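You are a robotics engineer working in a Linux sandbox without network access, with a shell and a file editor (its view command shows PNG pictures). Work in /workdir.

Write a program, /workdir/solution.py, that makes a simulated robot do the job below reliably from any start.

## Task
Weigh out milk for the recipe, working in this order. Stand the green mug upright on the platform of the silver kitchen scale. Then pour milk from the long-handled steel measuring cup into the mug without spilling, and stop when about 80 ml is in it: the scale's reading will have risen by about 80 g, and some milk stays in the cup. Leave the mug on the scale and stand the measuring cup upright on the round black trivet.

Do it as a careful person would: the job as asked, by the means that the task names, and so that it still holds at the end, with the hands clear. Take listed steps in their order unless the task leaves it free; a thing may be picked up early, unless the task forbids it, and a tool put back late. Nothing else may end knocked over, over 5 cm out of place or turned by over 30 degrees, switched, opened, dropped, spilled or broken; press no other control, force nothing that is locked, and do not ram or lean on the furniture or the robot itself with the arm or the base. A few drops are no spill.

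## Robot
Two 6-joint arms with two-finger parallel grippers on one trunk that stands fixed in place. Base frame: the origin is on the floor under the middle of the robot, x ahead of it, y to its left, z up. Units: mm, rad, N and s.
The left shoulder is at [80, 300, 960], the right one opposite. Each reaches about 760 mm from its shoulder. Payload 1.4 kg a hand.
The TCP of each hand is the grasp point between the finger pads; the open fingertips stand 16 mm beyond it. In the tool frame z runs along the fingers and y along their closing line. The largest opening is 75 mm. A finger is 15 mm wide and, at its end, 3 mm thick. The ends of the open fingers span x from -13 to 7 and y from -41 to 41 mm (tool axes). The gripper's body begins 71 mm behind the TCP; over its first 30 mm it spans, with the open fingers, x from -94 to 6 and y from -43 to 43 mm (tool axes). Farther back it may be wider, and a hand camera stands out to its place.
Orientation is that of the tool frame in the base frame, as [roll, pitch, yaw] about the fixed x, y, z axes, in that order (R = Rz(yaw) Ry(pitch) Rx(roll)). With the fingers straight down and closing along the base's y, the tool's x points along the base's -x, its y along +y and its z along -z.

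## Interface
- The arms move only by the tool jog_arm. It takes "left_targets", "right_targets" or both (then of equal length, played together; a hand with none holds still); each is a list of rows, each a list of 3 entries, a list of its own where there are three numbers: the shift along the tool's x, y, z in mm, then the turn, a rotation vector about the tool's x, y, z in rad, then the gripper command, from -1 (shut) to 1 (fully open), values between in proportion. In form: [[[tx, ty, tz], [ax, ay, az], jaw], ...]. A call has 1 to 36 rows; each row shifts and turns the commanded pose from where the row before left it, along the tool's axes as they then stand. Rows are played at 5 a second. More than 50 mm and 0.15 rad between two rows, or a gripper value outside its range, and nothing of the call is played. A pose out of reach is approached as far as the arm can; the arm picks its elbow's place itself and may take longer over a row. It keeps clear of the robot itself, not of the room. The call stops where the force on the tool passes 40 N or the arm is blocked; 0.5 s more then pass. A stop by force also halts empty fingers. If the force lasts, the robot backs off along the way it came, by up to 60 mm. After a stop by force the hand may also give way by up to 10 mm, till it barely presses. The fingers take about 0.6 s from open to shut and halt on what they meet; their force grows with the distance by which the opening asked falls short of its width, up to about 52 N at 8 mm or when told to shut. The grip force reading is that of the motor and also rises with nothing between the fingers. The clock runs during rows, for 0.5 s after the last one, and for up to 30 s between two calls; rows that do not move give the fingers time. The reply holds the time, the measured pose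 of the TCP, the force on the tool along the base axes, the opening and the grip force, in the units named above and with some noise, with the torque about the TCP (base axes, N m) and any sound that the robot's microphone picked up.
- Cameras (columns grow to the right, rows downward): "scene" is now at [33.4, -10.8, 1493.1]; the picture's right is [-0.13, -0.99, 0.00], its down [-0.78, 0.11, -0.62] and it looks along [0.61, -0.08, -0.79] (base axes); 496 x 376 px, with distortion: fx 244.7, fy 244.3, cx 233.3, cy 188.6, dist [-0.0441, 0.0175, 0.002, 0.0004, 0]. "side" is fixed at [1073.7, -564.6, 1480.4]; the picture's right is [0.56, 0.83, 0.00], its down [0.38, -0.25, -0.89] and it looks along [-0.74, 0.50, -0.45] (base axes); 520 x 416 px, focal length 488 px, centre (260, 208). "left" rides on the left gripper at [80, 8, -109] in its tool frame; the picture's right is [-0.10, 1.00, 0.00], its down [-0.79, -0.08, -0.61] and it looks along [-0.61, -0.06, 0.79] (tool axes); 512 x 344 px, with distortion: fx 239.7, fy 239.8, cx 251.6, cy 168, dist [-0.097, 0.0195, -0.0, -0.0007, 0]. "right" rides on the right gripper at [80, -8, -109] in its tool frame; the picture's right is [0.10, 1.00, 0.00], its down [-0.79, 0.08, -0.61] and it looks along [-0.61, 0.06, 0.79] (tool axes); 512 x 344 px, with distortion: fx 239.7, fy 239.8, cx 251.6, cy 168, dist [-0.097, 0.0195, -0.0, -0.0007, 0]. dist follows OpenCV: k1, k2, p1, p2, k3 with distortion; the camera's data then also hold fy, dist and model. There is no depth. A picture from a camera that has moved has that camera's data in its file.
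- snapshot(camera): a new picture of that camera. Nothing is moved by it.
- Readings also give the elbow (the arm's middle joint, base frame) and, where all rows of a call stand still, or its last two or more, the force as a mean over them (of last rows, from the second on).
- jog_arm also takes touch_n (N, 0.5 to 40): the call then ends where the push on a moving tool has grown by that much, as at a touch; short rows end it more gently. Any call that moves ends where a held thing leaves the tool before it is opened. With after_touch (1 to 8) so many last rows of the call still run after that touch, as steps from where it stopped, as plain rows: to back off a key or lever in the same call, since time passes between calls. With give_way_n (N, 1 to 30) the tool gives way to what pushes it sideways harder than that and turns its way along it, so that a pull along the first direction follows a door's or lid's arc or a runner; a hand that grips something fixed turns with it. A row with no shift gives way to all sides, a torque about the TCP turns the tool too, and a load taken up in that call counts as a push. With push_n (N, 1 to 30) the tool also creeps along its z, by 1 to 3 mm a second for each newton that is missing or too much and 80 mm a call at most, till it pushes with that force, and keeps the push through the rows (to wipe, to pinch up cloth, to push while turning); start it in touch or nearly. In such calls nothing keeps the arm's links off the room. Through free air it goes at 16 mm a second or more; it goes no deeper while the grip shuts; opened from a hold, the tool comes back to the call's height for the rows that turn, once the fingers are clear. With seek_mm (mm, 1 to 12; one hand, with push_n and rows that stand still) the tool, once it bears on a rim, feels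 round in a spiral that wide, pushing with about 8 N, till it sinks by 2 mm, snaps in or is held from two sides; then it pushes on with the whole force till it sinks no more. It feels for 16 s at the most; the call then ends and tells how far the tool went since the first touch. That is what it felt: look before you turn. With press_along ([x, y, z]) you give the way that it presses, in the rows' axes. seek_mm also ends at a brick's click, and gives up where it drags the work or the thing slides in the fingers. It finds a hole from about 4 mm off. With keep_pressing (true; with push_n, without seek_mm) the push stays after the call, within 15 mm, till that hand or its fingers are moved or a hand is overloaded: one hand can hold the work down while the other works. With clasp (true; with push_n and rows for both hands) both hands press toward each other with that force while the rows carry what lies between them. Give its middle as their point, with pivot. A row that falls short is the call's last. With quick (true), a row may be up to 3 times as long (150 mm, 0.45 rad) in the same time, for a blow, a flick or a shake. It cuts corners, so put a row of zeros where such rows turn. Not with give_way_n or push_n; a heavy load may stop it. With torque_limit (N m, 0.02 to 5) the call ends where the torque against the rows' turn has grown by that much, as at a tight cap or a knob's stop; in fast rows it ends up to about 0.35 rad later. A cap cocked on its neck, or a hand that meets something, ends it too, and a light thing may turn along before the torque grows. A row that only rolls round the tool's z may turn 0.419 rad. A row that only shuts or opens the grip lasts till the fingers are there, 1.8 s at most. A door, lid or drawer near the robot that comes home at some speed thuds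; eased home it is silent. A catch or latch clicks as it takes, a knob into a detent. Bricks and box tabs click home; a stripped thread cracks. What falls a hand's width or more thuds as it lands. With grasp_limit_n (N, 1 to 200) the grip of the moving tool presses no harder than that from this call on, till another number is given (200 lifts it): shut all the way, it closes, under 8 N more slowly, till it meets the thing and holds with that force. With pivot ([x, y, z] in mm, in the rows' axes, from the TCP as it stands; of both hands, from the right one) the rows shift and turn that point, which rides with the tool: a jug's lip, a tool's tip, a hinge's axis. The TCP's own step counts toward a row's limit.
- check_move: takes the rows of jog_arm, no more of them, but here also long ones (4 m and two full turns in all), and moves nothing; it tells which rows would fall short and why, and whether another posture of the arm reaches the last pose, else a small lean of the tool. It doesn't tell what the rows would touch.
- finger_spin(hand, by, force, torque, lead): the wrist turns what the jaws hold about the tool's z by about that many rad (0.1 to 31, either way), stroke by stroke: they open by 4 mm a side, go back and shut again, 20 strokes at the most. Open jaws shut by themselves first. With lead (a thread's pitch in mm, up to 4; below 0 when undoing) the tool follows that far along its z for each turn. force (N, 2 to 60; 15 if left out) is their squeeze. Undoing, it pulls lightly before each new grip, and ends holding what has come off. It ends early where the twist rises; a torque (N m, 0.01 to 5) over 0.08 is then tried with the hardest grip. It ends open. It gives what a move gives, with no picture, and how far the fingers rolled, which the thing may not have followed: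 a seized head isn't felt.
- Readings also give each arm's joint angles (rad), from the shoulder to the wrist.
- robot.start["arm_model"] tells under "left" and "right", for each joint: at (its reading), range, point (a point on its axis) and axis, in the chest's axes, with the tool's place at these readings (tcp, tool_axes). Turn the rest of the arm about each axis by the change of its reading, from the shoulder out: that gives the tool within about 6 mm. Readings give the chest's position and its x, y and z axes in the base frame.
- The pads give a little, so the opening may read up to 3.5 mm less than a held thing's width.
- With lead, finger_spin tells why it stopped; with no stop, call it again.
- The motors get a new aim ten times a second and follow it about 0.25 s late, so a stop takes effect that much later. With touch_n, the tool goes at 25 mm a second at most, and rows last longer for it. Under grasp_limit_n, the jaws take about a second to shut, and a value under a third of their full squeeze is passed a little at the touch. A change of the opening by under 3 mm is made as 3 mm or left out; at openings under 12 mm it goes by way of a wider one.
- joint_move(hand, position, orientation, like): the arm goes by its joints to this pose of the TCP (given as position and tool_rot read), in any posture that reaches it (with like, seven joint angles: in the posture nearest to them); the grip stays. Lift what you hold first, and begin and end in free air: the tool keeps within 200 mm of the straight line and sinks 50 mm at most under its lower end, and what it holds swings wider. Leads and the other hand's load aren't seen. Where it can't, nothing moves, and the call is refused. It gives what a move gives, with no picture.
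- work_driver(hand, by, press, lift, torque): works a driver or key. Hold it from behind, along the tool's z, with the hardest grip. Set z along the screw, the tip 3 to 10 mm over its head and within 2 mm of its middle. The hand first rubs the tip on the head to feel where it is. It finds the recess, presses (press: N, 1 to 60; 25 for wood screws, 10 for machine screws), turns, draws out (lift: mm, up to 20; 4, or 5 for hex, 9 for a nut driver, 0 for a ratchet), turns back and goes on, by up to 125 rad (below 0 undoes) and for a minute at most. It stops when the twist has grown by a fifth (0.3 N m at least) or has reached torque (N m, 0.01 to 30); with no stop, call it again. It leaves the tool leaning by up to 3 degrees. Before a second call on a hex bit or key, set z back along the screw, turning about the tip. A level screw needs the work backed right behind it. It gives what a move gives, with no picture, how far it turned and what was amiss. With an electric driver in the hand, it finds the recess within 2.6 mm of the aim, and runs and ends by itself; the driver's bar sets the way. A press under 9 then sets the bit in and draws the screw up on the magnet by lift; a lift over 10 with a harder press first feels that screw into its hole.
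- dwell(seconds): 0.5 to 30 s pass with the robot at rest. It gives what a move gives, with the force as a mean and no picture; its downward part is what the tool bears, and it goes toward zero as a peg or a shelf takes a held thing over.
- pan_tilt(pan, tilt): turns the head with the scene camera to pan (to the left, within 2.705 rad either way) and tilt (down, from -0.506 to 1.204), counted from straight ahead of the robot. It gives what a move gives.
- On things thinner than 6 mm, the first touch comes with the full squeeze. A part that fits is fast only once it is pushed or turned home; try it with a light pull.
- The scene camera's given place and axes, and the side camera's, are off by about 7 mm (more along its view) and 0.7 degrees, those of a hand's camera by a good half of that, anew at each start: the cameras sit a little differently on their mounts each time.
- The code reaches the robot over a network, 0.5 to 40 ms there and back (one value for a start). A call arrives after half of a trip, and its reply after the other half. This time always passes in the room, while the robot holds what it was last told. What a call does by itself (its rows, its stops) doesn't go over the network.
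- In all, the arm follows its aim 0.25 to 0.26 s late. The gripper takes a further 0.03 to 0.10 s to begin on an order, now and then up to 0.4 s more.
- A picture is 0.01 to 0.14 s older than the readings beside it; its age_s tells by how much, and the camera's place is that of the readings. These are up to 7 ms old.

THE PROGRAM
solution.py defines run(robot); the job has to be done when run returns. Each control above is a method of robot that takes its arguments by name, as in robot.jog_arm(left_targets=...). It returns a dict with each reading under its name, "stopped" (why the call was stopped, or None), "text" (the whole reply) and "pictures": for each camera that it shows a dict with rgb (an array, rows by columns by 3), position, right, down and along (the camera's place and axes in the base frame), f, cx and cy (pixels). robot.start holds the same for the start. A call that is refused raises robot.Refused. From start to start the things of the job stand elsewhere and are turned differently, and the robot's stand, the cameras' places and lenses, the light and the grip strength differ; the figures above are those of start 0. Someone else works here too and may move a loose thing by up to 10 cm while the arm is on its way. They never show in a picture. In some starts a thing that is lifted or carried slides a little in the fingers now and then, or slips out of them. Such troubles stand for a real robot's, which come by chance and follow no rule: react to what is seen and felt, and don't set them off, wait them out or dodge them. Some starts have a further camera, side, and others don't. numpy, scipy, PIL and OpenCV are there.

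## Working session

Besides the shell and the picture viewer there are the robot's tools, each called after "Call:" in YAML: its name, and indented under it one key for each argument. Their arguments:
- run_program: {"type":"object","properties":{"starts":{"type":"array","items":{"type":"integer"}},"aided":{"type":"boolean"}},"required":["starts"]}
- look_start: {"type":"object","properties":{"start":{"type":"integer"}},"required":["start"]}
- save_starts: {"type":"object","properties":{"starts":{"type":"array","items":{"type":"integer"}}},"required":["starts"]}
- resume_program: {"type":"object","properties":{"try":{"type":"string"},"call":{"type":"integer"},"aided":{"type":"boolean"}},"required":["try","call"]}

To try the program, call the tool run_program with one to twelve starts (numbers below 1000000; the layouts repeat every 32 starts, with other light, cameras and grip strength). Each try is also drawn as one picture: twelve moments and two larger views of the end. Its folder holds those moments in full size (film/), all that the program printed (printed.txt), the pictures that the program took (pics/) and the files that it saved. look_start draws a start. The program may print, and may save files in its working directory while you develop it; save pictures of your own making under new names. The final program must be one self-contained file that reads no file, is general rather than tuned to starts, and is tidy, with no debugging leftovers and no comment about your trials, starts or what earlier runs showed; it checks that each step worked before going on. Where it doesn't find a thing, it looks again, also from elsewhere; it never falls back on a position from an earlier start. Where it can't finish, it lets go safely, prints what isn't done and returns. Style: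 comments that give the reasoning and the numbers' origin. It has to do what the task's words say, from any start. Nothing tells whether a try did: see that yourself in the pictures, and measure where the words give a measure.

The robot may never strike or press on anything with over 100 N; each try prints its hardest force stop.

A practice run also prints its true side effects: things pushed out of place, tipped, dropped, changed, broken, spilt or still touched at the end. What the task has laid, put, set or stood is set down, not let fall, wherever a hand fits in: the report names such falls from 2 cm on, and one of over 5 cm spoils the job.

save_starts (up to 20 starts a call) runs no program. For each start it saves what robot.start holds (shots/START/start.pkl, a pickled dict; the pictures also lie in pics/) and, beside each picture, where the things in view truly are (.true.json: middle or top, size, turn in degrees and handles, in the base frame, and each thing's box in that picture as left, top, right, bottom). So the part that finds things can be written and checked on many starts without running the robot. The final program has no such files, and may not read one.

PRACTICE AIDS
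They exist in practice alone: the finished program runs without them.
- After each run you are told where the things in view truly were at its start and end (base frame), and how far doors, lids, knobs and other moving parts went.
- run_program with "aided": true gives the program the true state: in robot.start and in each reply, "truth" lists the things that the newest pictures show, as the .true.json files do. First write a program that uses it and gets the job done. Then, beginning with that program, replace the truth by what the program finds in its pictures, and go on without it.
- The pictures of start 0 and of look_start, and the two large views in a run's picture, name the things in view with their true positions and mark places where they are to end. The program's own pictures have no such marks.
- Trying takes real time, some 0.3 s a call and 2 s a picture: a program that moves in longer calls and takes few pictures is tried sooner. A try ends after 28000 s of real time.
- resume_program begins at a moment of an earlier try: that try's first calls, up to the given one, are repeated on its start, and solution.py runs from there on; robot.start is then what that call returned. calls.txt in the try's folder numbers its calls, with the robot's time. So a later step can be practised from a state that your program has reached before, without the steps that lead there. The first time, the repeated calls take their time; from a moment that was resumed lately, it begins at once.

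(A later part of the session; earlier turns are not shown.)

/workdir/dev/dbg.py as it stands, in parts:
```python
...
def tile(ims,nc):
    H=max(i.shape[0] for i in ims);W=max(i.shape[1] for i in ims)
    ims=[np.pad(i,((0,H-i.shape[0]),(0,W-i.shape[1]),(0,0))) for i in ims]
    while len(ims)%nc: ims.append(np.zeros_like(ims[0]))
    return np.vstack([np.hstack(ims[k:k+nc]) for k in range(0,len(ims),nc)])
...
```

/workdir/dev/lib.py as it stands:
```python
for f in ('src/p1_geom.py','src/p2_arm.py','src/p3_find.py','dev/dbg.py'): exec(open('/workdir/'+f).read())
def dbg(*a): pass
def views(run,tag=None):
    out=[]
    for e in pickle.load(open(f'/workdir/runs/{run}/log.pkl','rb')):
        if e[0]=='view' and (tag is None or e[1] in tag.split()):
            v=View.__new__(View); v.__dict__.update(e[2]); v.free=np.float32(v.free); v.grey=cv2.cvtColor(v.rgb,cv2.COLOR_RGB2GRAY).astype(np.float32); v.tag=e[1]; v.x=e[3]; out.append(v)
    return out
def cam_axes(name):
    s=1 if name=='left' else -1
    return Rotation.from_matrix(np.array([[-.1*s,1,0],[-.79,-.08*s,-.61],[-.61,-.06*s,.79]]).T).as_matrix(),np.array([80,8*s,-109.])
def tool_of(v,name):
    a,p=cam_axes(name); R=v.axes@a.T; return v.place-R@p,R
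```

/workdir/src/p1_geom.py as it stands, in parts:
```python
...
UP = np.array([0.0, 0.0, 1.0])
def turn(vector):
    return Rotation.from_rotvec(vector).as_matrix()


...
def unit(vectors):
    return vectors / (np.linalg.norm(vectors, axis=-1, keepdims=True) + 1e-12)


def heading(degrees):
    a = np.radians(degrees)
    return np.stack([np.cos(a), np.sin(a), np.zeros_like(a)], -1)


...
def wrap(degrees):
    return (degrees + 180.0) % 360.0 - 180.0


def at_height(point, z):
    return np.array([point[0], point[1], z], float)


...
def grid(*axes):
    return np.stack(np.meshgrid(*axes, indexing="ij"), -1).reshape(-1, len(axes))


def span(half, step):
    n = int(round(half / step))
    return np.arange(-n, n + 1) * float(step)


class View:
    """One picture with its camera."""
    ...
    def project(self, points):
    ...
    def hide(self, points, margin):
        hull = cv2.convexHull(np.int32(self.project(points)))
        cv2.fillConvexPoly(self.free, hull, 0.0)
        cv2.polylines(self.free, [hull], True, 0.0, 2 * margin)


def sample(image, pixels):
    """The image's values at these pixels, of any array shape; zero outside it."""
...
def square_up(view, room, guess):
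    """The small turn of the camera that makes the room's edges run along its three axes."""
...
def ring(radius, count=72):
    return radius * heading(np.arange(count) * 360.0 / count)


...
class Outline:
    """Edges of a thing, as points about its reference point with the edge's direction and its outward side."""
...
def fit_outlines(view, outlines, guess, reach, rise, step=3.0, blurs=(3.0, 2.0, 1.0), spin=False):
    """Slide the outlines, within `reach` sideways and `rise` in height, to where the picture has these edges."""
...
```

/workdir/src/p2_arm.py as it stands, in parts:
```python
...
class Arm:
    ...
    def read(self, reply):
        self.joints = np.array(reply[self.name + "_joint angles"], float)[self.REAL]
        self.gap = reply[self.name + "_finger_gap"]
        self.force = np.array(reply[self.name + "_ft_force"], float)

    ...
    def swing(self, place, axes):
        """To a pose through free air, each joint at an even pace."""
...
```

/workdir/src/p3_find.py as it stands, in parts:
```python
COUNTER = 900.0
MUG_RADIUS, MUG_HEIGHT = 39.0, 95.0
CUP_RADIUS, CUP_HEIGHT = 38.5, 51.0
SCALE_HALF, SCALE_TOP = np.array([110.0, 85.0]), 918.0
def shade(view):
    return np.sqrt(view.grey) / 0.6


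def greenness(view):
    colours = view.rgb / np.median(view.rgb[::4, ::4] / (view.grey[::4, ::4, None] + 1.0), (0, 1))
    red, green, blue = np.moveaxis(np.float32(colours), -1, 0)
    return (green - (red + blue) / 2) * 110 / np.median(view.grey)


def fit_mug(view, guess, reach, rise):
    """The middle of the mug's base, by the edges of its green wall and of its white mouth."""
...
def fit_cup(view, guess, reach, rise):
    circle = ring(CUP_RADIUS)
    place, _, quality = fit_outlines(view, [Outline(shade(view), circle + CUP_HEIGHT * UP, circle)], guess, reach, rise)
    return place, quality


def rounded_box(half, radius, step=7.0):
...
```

View /workdir/dev/a.png

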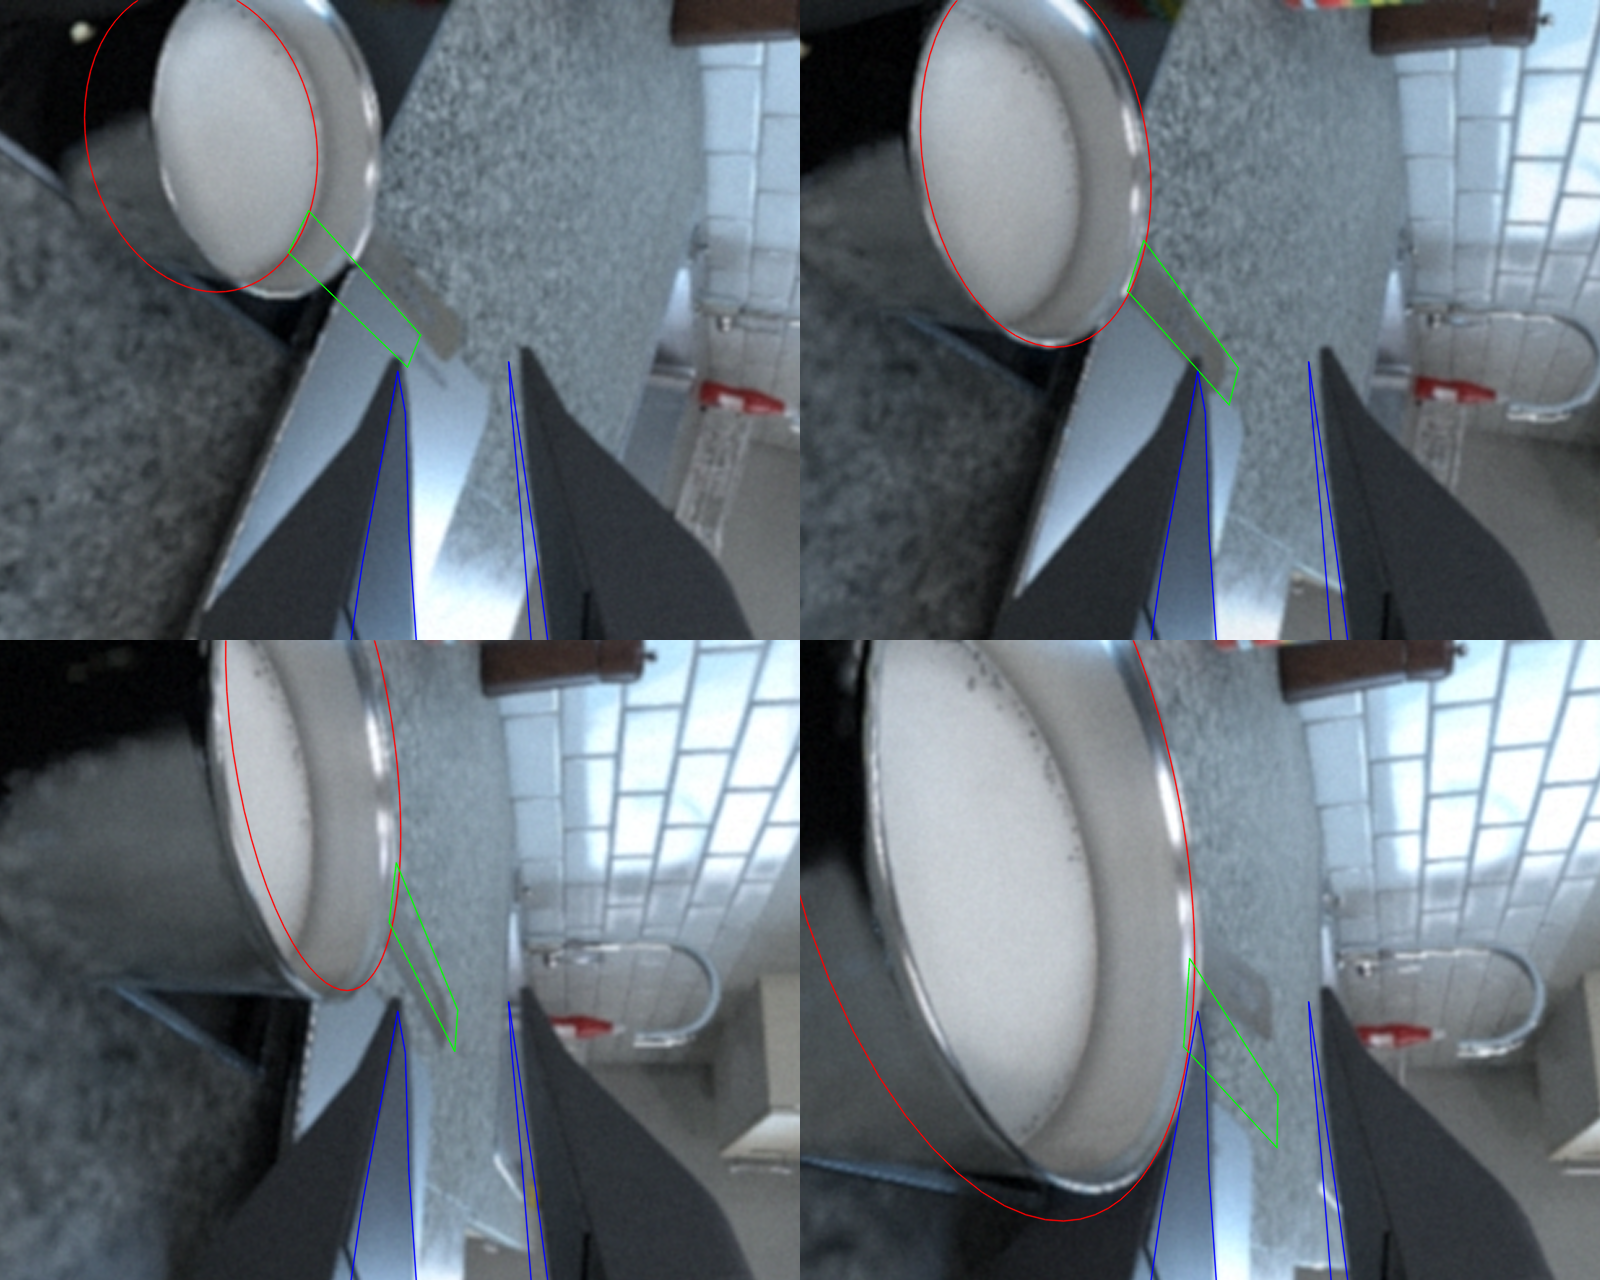

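```bash
cd /workdir && cat >> src/p3_find.py <<'E'


TRIVET_RADIUS, TRIVET_TOP = 90.0, 918.0
WORKTOP = grid(np.arange(300.0, 830.0, 6), np.arange(-650.0, 560.0, 6), [COUNTER])


def mean_over(view, image, places, spots):
    """For each place, the image's mean over these spots about it; unseen spots count as the image's median."""
    at = view.project(places[:, None] + spots)
    seen = sample(view.free, at)
    return np.mean(sample(np.float32(image), at) * seen + np.median(image) * (1 - seen), -1)


def peaks(places, scores, count=4, spacing=50.0):
    found = []
    for _ in range(count):
        found.append(places[scores.argmax()])
        scores = np.where(np.linalg.norm(places - found[-1], axis=1) < spacing, -np.inf, scores)
    return found


def find_mug(view, places=WORKTOP):
    green = np.clip(greenness(view) / 20, 0, 1)
    toward = unit((view.place - places) * [1, 1, 0])
    frames = np.stack([toward, np.cross(UP, toward), np.broadcast_to(UP, toward.shape)], 1)
    levels = np.array([20.0, 50.0, 80.0])[:, None, None] * UP
    wall = (MUG_RADIUS * heading(span(50, 25)) + levels).reshape(-1, 3)
    around = np.vstack([(ring(54, 4)[1::2] + levels).reshape(-1, 3), ring(20, 4) + MUG_HEIGHT * UP, [[56, 0, 0]]])
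    scores = mean_over(view, green, places, wall @ frames) - mean_over(view, green, places, around @ frames)
    return max((fit_mug(view, place, 10, 0) for place in peaks(places, scores, 2)), key=lambda fit: fit[1])


def mug_handle(view, base):
    """The bearing of the mug's handle: where its loop would cover most green outside the wall."""
    green = np.clip(greenness(view) / 15, 0, 1) - 0.35
    body = np.zeros(green.shape, np.float32)
    hull = cv2.convexHull(np.int32(view.project(mug_points(base, 2.0)).round()))
    cv2.fillConvexPoly(body, hull, 1.0)
    arc = np.radians(span(75, 10))
    yaws = np.arange(-180.0, 180.0, 5)
    loops = base + heading(yaws)[:, None] * (38 + 34 * np.cos(arc))[:, None] + (52 + 30 * np.sin(arc))[:, None] * UP
    return yaws[sample(green * (1 - body) * view.free, view.project(loops)).sum(1).argmax()]


def mug_points(base, margin=0.0):
    circle = ring(MUG_RADIUS + margin, 24)
    return base + np.vstack([circle - margin * UP, circle + (MUG_HEIGHT + margin) * UP])


def find_trivet(view, places=WORKTOP):
    light = np.log(view.grey + 10)
    top = (TRIVET_TOP - COUNTER) * UP
    inside = np.vstack([ring(35, 6), ring(75, 16)]) + top
    around = np.array([mean_over(view, light, places, side) for side in ring(112, 16).reshape(4, 4, 3)])
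    scores = np.sort(around, 0)[:2].mean(0) - mean_over(view, light, places, inside)
    circle = ring(TRIVET_RADIUS)
    outline = Outline(-shade(view), circle + top * np.where(circle[:, :1] > 0, 0.9, 0.4), circle)
    fits = [fit_outlines(view, [outline], place, 12, 0, blurs=(2.0, 1.2)) for place in peaks(places, scores, 3)]
    place, _, quality = max(fits, key=lambda fit: fit[2])
    return place + top, quality


def find_cup(view, places=WORKTOP):
    light = np.log(view.grey + 30)
    top = CUP_HEIGHT * UP
    inside = np.vstack([ring(10, 3), ring(24, 9)]) + top
    scores = mean_over(view, light, places, inside) - mean_over(view, light, places, ring(50, 16) + top)
    return max((fit_cup(view, place, 9, 0) for place in peaks(places, scores)), key=lambda fit: fit[1])


def fit_scale(view, middle, yaw, reach, rise):
    points, outward = (part @ turn(UP * np.radians(yaw)).T for part in rounded_box(SCALE_HALF, 16))
    outline = Outline(shade(view) * 1.5, points, outward, either=True)
    middle, more, quality = fit_outlines(view, [outline], middle, reach, rise, blurs=(2.0, 1.5, 1.0), spin=True)
    return middle, yaw + more, quality


def find_scale(view, places=WORKTOP):
    light = np.log(view.grey + 10)
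    grain = np.abs(cv2.GaussianBlur(light, (0, 0), 0.7) - cv2.medianBlur(light, 5))
    grain = np.log(cv2.GaussianBlur(grain, (0, 0), 1.5) + 0.003)
    places = places + (SCALE_TOP - COUNTER) * UP
    inside = grid(np.linspace(-55, 90, 5), span(64, 32), [0.0])
    around = np.array([mean_over(view, grain, places, side)
                       for side in np.array_split(rounded_box(SCALE_HALF + 8, 16, 30.0)[0], 4)])
    scores = np.sort(around, 0)[:2].mean(0) - mean_over(view, grain, places, inside)
    return max((fit_scale(view, place, 0.0, 18, 0) for place in peaks(places, scores, 3)), key=lambda fit: fit[2])
E
cat > dev/t11.py <<'E'
exec(open('dev/lib.py').read())
import json,glob,time
def truth(i):
    T={}
    for f in glob.glob(f'shots/{i}/pics/*.true.json'):
        for t in json.load(open(f))['things']: T[t['name']+('_top' if 'top' in t else '')]=t
    S=np.array(T['kitchen scale pan_top']['top'],float); m=T['mug']
    return S,at_height(np.array(m['centre'])-19*heading(m['yaw']),900),m['yaw'],at_height(S+[71,166.5,0],900),at_height(T['trivet']['centre'],918)
if __name__=='__main__':
  for i in range(32):
    s=pickle.load(open(f'shots/{i}/start.pkl','rb')); v=View(s['pictures']['scene']); S,mug,my,cup,tr=truth(i); t=time.time()
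    w,sp,n=square_up(v,np.eye(3),np.zeros(3)); v.swing(turn(w),v.place)
    m,qm=find_mug(v); h=mug_handle(v,m); T,qt=find_trivet(v); sc,yaw,qs=find_scale(v); v.hide(mug_points(m),2); c,qc=find_cup(v)
    f=lambda e:'%4.0f %4.0f'%tuple(e[:2])
    print('%2d mug'%i,f(m-mug),'%.2f h%4.0f(%4.0f) | triv'%(qm,wrap(h-my),my),f(T-tr),'%.2f | scale'%qt,f(sc-S+[18,0,0]),'%4.1f %.2f | cup'%(yaw,qs),f(c-cup),'%.2f  %.1fs'%(qc,time.time()-t))
E
python3 dev/t11.py
```

```text
 0 mug   -5    5 0.83 h  -4( -71) | triv   -6    2 0.79 | scale   -7    6 -0.2 0.77 | cup   -8    3 0.98  1.1s
 1 mug   -2   -3 0.86 h   3(  17) | triv -136 -955 0.55 | scale   -3   -3 -1.0 0.86 | cup   -4   -4 0.98  0.9s
 2 mug    8   -5 0.87 h   3(-148) | triv    6   -1 0.77 | scale    5   -2  0.5 0.80 | cup   10   -1 0.98  0.8s
 3 mug    2   -5 0.86 h  -6( 131) | triv    3  -15 0.78 | scale    2   -9 -0.2 0.81 | cup    0  -11 0.99  1.1s
 4 mug   15    0 0.77 h   1(  34) | triv    8    8 0.79 | scale   10    6  0.4 0.81 | cup   15    7 0.98  0.9s
 5 mug   -1    4 0.83 h  -3( 118) | triv   -1   -8 0.80 | scale   -1   -0 -0.1 0.73 | cup   -2   -4 0.98  1.0s
 6 mug   -1   -1 0.66 h  -3(  98) | triv   -4   -3 0.79 | scale   -3   -1 -0.8 0.70 | cup   -3   -1 0.99  1.0s
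 7 mug   -3   -5 0.85 h   4(  16) | triv  262  -35 0.47 | scale   -9   -3  0.9 0.85 | cup   -4   -2 0.99  1.2s
 8 mug    3    1 0.76 h  -5(  95) | triv    2   -1 0.74 | scale    1    1 -0.8 0.80 | cup    1   -0 0.98  0.8s
 9 mug    2   -3 0.76 h   8( 177) | triv    0   -5 0.78 | scale    1   -2 -0.2 0.74 | cup    0   -4 0.98  0.9s
10 mug   15    2 0.55 h   1(   9) | triv  277   -4 0.48 | scale    9    2 -0.7 0.72 | cup   10    2 0.98  0.9s
11 mug   -9    2 0.83 h -10( -40) | triv  -13   -0 0.81 | scale  -12    2 -1.0 0.76 | cup  -11    1 0.99  0.9s
12 mug    2   -4 0.86 h  -4( -81) | triv    1   -5 0.80 | scale    1   -2 -0.9 0.73 | cup    1   -2 0.98  1.0s
13 mug   -5    6 0.78 h  -5( 105) | triv   -5   -1 0.74 | scale   -7    3 -0.1 0.78 | cup   -7    0 0.98  0.7s
14 mug    3   -5 0.74 h   1(  79) | triv   -2   -6 0.75 | scale   -1   -4 -0.1 0.73 | cup    1   -4 0.98  0.8s
15 mug    3   -7 0.87 h 155( 140) | triv    1  -10 0.64 | scale   -1   -7  0.7 0.75 | cup    1   -8 0.96  0.9s
16 mug    3   -3 0.78 h   9( 176) | triv   -1   -2 0.82 | scale    0   -1 -0.9 0.88 | cup    3   -0 0.99  0.9s
17 mug    6  -11 0.66 h  -7( 112) | triv    1    8 0.72 | scale    7   -2 -0.3 0.76 | cup   14    5 0.98  1.0s
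18 mug    1   -3 0.86 h -17( -63) | triv   -2   -2 0.79 | scale   -4   -0  0.5 0.82 | cup   -0   -2 0.99  0.8s
19 mug    6   -5 0.75 h  -4(  99) | triv    3   -6 0.78 | scale   -0   -4  0.7 0.70 | cup    4   -4 0.98  0.9s
20 mug    2   -3 0.83 h   8( 177) | triv   -0   -1 0.77 | scale    1   -1 -0.7 0.81 | cup    3   -1 0.98  1.1s
21 mug   13   -2 0.73 h  -5( 100) | triv    8   11 0.81 | scale    9    8  0.6 0.79 | cup   16   10 0.98  1.0s
22 mug    4   -5 0.71 h  -4(  99) | triv    1   -4 0.54 | scale   -1   -3  0.8 0.76 | cup    3   -4 0.99  1.1s
23 mug    9   -5 0.83 h   0(  50) | triv    5   -3 0.76 | scale    4   -2  0.6 0.81 | cup    8   -3 0.98  0.9s
24 mug    7   -3 0.84 h   5(-165) | triv    5   -4 0.83 | scale    7   -2 -1.5 0.77 | cup    7   -2 0.98  1.1s
25 mug    4   -7 0.79 h  -4(-106) | triv    0   -9 0.75 | scale    4   -5 -0.6 0.74 | cup    4   -7 0.97  0.8s
26 mug    2    2 0.87 h -78( -52) | triv   -3   10 0.81 | scale   -2    9  0.1 0.79 | cup    2   10 0.98  1.0s
27 mug   -4   -5 0.75 h   1(  84) | triv   -6   -4 0.79 | scale   -8   -3  0.7 0.80 | cup   -4   -3 0.98  1.0s
28 mug   10   -5 0.80 h   6(-166) | triv   11   -8 0.77 | scale   10   -5 -0.6 0.77 | cup   11   -6 0.98  0.9s
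29 mug    5    0 0.83 h   6(-126) | triv    6   -8 0.61 | scale  198  418  8.5 0.80 | cup    5   -1 0.97  1.0s
30 mug    3   -0 0.82 h   3(  42) | triv   -5    4 0.76 | scale   -3    3  1.0 0.95 | cup    1    5 0.99  0.8s
31 mug    1   -1 0.83 h   5(  10) | triv   -2   -6 0.80 | scale   -2   -2 -0.4 0.78 | cup   -1   -4 0.98  0.8s
```

```bash
cd /workdir && cat > dev/t12.py <<'E'
__name__='x'; exec(open('dev/t11.py').read())
ims=[]
for i in (15,26,29,10):
    s=pickle.load(open(f'shots/{i}/start.pkl','rb')); v=View(s['pictures']['scene']); S,mug,my,cup,tr=truth(i)
    u,w=np.int32(v.project(S)); ims.append(big(v,3)[max(0,3*w-180):3*w+190,max(0,3*u-420):3*u+380])
cv2.imwrite('dev/a.png',tile(ims,2))
E
python3 dev/t12.py
```

```text
(no output)
```

View /workdir/dev/a.png

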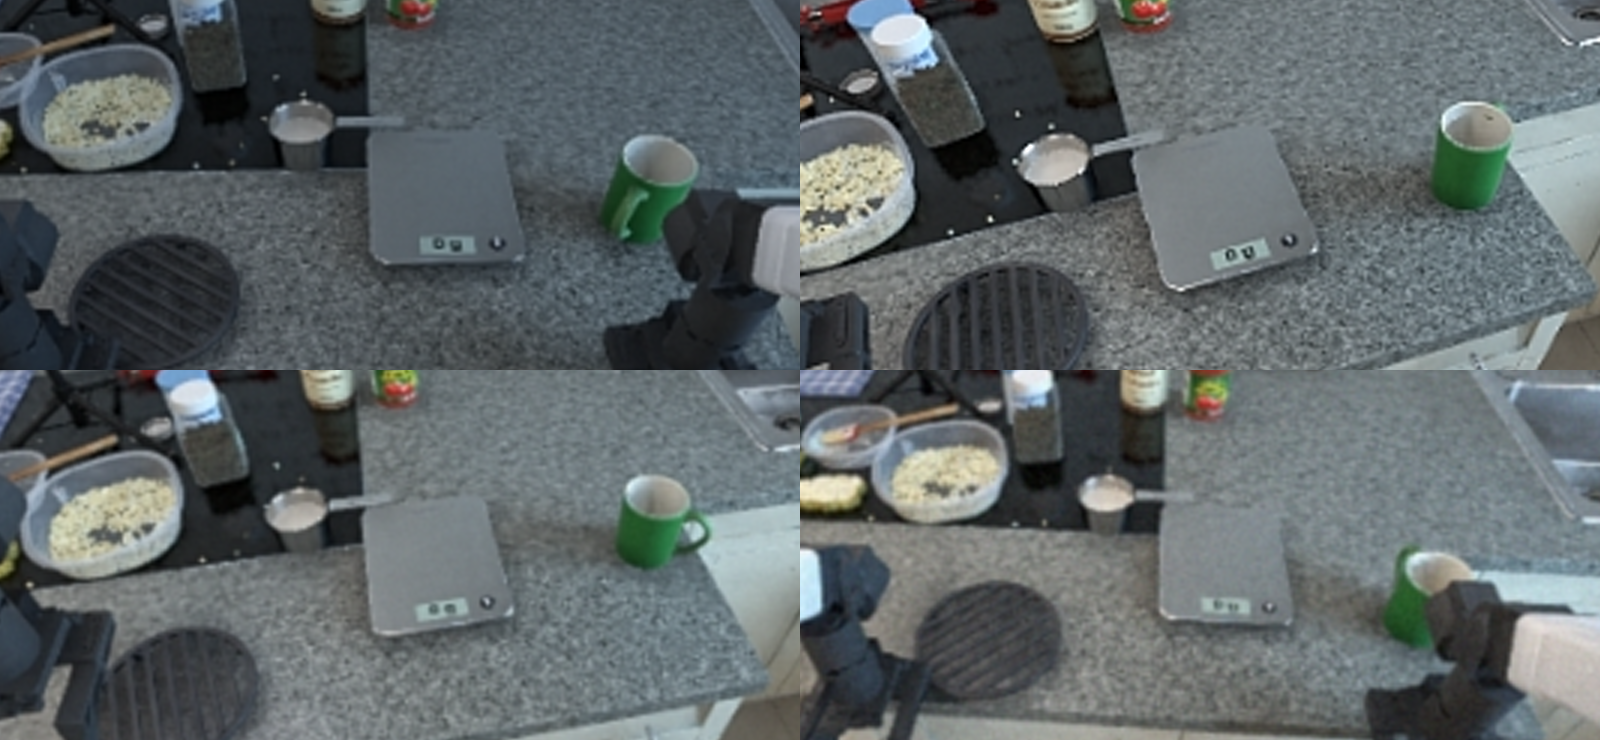

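```bash
cd /workdir && python3 - <<'E'
s=open('src/p3_find.py').read()
a=s.index('def find_trivet'); b=s.index('def find_cup')
s=s[:a]+'''def find_trivet(view, places=WORKTOP):
    light = np.log(view.grey + 10)
    top = (TRIVET_TOP - COUNTER) * UP
    inside = np.max([mean_over(view, light, places, part + top) for part in ring(70, 20).reshape(4, 5, 3)], 0)
    around = np.array([mean_over(view, light, places, part) for part in ring(108, 24).reshape(6, 4, 3)])
    scores = np.sort(around, 0)[1:4].mean(0) - inside
    circle = ring(TRIVET_RADIUS)
    outline = Outline(-shade(view), circle + top * np.where(circle[:, :1] > 0, 0.9, 0.4), circle)
    fits = [fit_outlines(view, [outline], place, 15, 0, blurs=(2.0, 1.2)) for place in peaks(places, scores, 4, 90)]
    place, _, quality = max(fits, key=lambda fit: fit[2])
    return place + top, quality


'''+s[b:]
a=s.index('def find_scale')
s=s[:a]+'''DISPLAY, DISPLAY_HALF = np.array([-87.0, 0.0, 0.0]), np.array([12.0, 30.0])


def display_tint(view, middles, yaw=0.0):
    """How much greener the display's place is than the steel beside it."""
    green, axes = np.clip(greenness(view), -20, 20), turn(UP * np.radians(yaw)).T
    inside = grid([-7.0, 0.0, 7.0], [-25.0, -21.0, 21.0, 25.0], [0.0])
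    beside = np.vstack([grid([22.0, 40.0], span(60, 20), [0.0]), grid([-6.0, 6.0], [-74.0, 45.0, 65.0], [0.0])])
    return (mean_over(view, green, middles, (DISPLAY + inside) @ axes)
            - mean_over(view, green, middles, (DISPLAY + beside) @ axes))


def find_scale(view, places=WORKTOP):
    light = np.log(view.grey + 10)
    grain = np.abs(cv2.GaussianBlur(light, (0, 0), 0.7) - cv2.medianBlur(light, 5))
    grain = np.log(cv2.GaussianBlur(grain, (0, 0), 1.5) + 0.003)
    places = places + (SCALE_TOP - COUNTER) * UP
    inside = grid(np.linspace(-55, 90, 5), span(64, 32), [0.0])
    around = np.array([mean_over(view, grain, places, side)
                       for side in np.array_split(rounded_box(SCALE_HALF + 8, 16, 30.0)[0], 4)])
    scores = np.sort(around, 0)[:2].mean(0) - mean_over(view, grain, places, inside)
    scores += np.clip(display_tint(view, places), 0, 10) / 20
    fits = [fit_scale(view, place, 0.0, 15, 0) for place in peaks(places, scores, 3)]
    if DEBUG: print([(round(scores[(places==p).all(1)][0],2),round(f[2],2),round(display_tint(view,f[0][None],f[1])[0],1)) for p,f in zip(peaks(places,scores,3),fits)])
    return max(((middle, yaw, quality * np.clip(display_tint(view, middle[None], yaw)[0] / 6, 0, 1))
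                for middle, yaw, quality in fits), key=lambda fit: fit[2])
'''
open('src/p3_find.py','w').write(s)
E
echo "DEBUG=True" >> dev/lib.py; python3 dev/t11.py | sed 's/np.float[0-9]*//g; s/[()]//g' | paste - - | awk -F'|' '{print substr($1,1,index($1,"]")) substr($1,index($1,"]")+1,4), $2, $3}'
```

```text
[1.85, 0.77, 8.5, 1.01, 0.61, -0.8, 0.71, 0.8, -1.6]	 0   triv   -6    2 0.79   scale   -7    6 -0.2 0.77 
[1.91, 0.86, 8.4, 0.75, 0.66, 4.4, 0.72, 0.51, 2.6]	 1   triv   -4   -5 0.67   scale   -3   -3 -1.0 0.86 
[1.99, 0.8, 9.1, 0.94, 0.62, 0.1, 0.69, 0.62, -1.7]	 2   triv    6   -1 0.77   scale    5   -2  0.5 0.80 
[1.87, 0.81, 7.5, 0.81, 0.51, 0.5, 0.72, 0.55, 0.7]	 3   triv    3  -15 0.78   scale    2   -9 -0.2 0.81 
[1.99, 0.81, 8.9, 0.92, 0.47, -0.7, 0.74, 0.67, 4.3]	 4   triv    8    8 0.79   scale   10    6  0.4 0.81 
[1.52, 0.73, 7.3, 0.64, 0.62, -0.1, 0.64, 0.42, 0.0]	 5   triv   -1   -8 0.80   scale   -1   -0 -0.1 0.73 
[2.04, 0.7, 7.1, 0.73, 0.51, 0.6, 0.73, 0.43, 0.1]	 6   triv   -4   -3 0.79   scale   -3   -1 -0.8 0.70 
[1.92, 0.85, 6.6, 0.98, 0.5, -0.7, 0.81, 0.61, 0.1]	 7   triv   -9   -7 0.67   scale   -9   -3  0.9 0.85 
[2.11, 0.8, 7.4, 1.0, 0.58, -0.3, 0.81, 0.8, -1.2]	 8   triv    2   -1 0.74   scale    1    1 -0.8 0.80 
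[2.32, 0.74, 8.6, 1.27, 0.64, -0.6, 0.87, 0.46, -0.2]	 9   triv    0   -5 0.78   scale    1   -2 -0.2 0.74 
[1.4, 0.72, 6.5, 0.83, 0.55, -1.5, 0.7, 0.81, -0.9]	10   triv    5    4 0.71   scale    9    2 -0.7 0.72 
[1.72, 0.76, 7.8, 0.76, 0.58, 1.7, 0.62, 0.54, 0.1]	11   triv  -13   -0 0.81   scale  -12    2 -1.0 0.76 
[1.71, 0.73, 7.9, 0.72, 0.69, 3.5, 0.72, 0.44, 0.1]	12   triv    1   -5 0.80   scale    1   -2 -0.9 0.73 
[2.08, 0.78, 9.4, 0.79, 0.41, 0.1, 0.74, 0.47, 0.1]	13   triv   -5   -1 0.74   scale   -7    3 -0.1 0.78 
[1.95, 0.73, 7.2, 0.83, 0.51, 1.0, 0.74, 0.56, -1.2]	14   triv   -2   -6 0.75   scale   -1   -4 -0.1 0.73 
[1.93, 0.75, 7.2, 0.82, 0.57, -2.2, 0.7, 0.6, -1.8]	15   triv    1  -10 0.64   scale   -1   -7  0.7 0.75 
[1.92, 0.88, 8.4, 0.68, 0.65, 4.3, 0.65, 0.63, -0.1]	16   triv   -1   -2 0.82   scale    0   -1 -0.9 0.88 
[2.27, 0.76, 9.1, 1.11, 0.62, -1.6, 0.86, 0.57, -0.3]	17   triv    1    8 0.72   scale    7   -2 -0.3 0.76 
[2.12, 0.82, 8.7, 0.94, 0.57, -1.4, 0.76, 0.51, -0.0]	18   triv   -2   -2 0.79   scale   -4   -0  0.5 0.82 
[1.72, 0.7, 5.9, 0.78, 0.59, -1.6, 0.68, 0.81, -2.2]	19   triv    3   -6 0.78   scale   -0   -4  0.7 0.69 
[1.83, 0.81, 7.8, 0.94, 0.65, 0.4, 0.78, 0.82, 0.0]	20   triv   -0   -1 0.77   scale    1   -1 -0.7 0.81 
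[2.14, 0.79, 7.5, 0.94, 0.57, -0.6, 0.77, 0.62, -1.3]	21   triv    8   11 0.81   scale    9    8  0.6 0.79 
[2.32, 0.76, 6.9, 1.01, 0.52, -0.8, 0.95, 0.59, -1.5]	22   triv  240  -64 0.48   scale   -1   -3  0.8 0.76 
[2.31, 0.81, 8.1, 0.94, 0.62, -1.9, 0.92, 0.48, -0.7]	23   triv    5   -3 0.76   scale    4   -2  0.6 0.81 
[2.16, 0.77, 7.0, 1.1, 0.45, -0.8, 0.96, 0.51, 2.0]	24   triv    5   -4 0.83   scale    7   -2 -1.5 0.77 
[2.01, 0.74, 9.5, 0.98, 0.63, -0.6, 0.76, 0.63, 3.4]	25   triv    0   -9 0.75   scale    4   -5 -0.6 0.74 
[2.34, 0.79, 10.0, 0.89, 0.63, -2.2, 0.79, 0.48, -1.1]	26   triv   -3   10 0.81   scale   -2    9  0.1 0.79 
[2.25, 0.8, 7.9, 1.11, 0.53, -0.7, 0.87, 0.49, -0.3]	27   triv   -6   -4 0.79   scale   -8   -3  0.7 0.80 
[2.06, 0.77, 8.4, 0.99, 0.64, -1.1, 0.81, 0.54, -0.4]	28   triv   11   -8 0.77   scale   10   -5 -0.6 0.77 
[1.86, 0.79, 8.0, 0.82, 0.6, -0.1, 0.82, 0.7, 3.0]	29   triv    6   -8 0.61   scale    6   -1 -0.3 0.79 
[2.2, 0.95, 10.8, 0.81, 0.67, -0.8, 0.81, 0.67, 1.2]	30   triv   -5    4 0.76   scale   -3    3  1.0 0.95 
[1.99, 0.78, 7.3, 1.07, 0.48, -0.8, 0.77, 0.57, -0.2]	31   triv   -2   -6 0.80   scale   -2   -2 -0.4 0.78 
```

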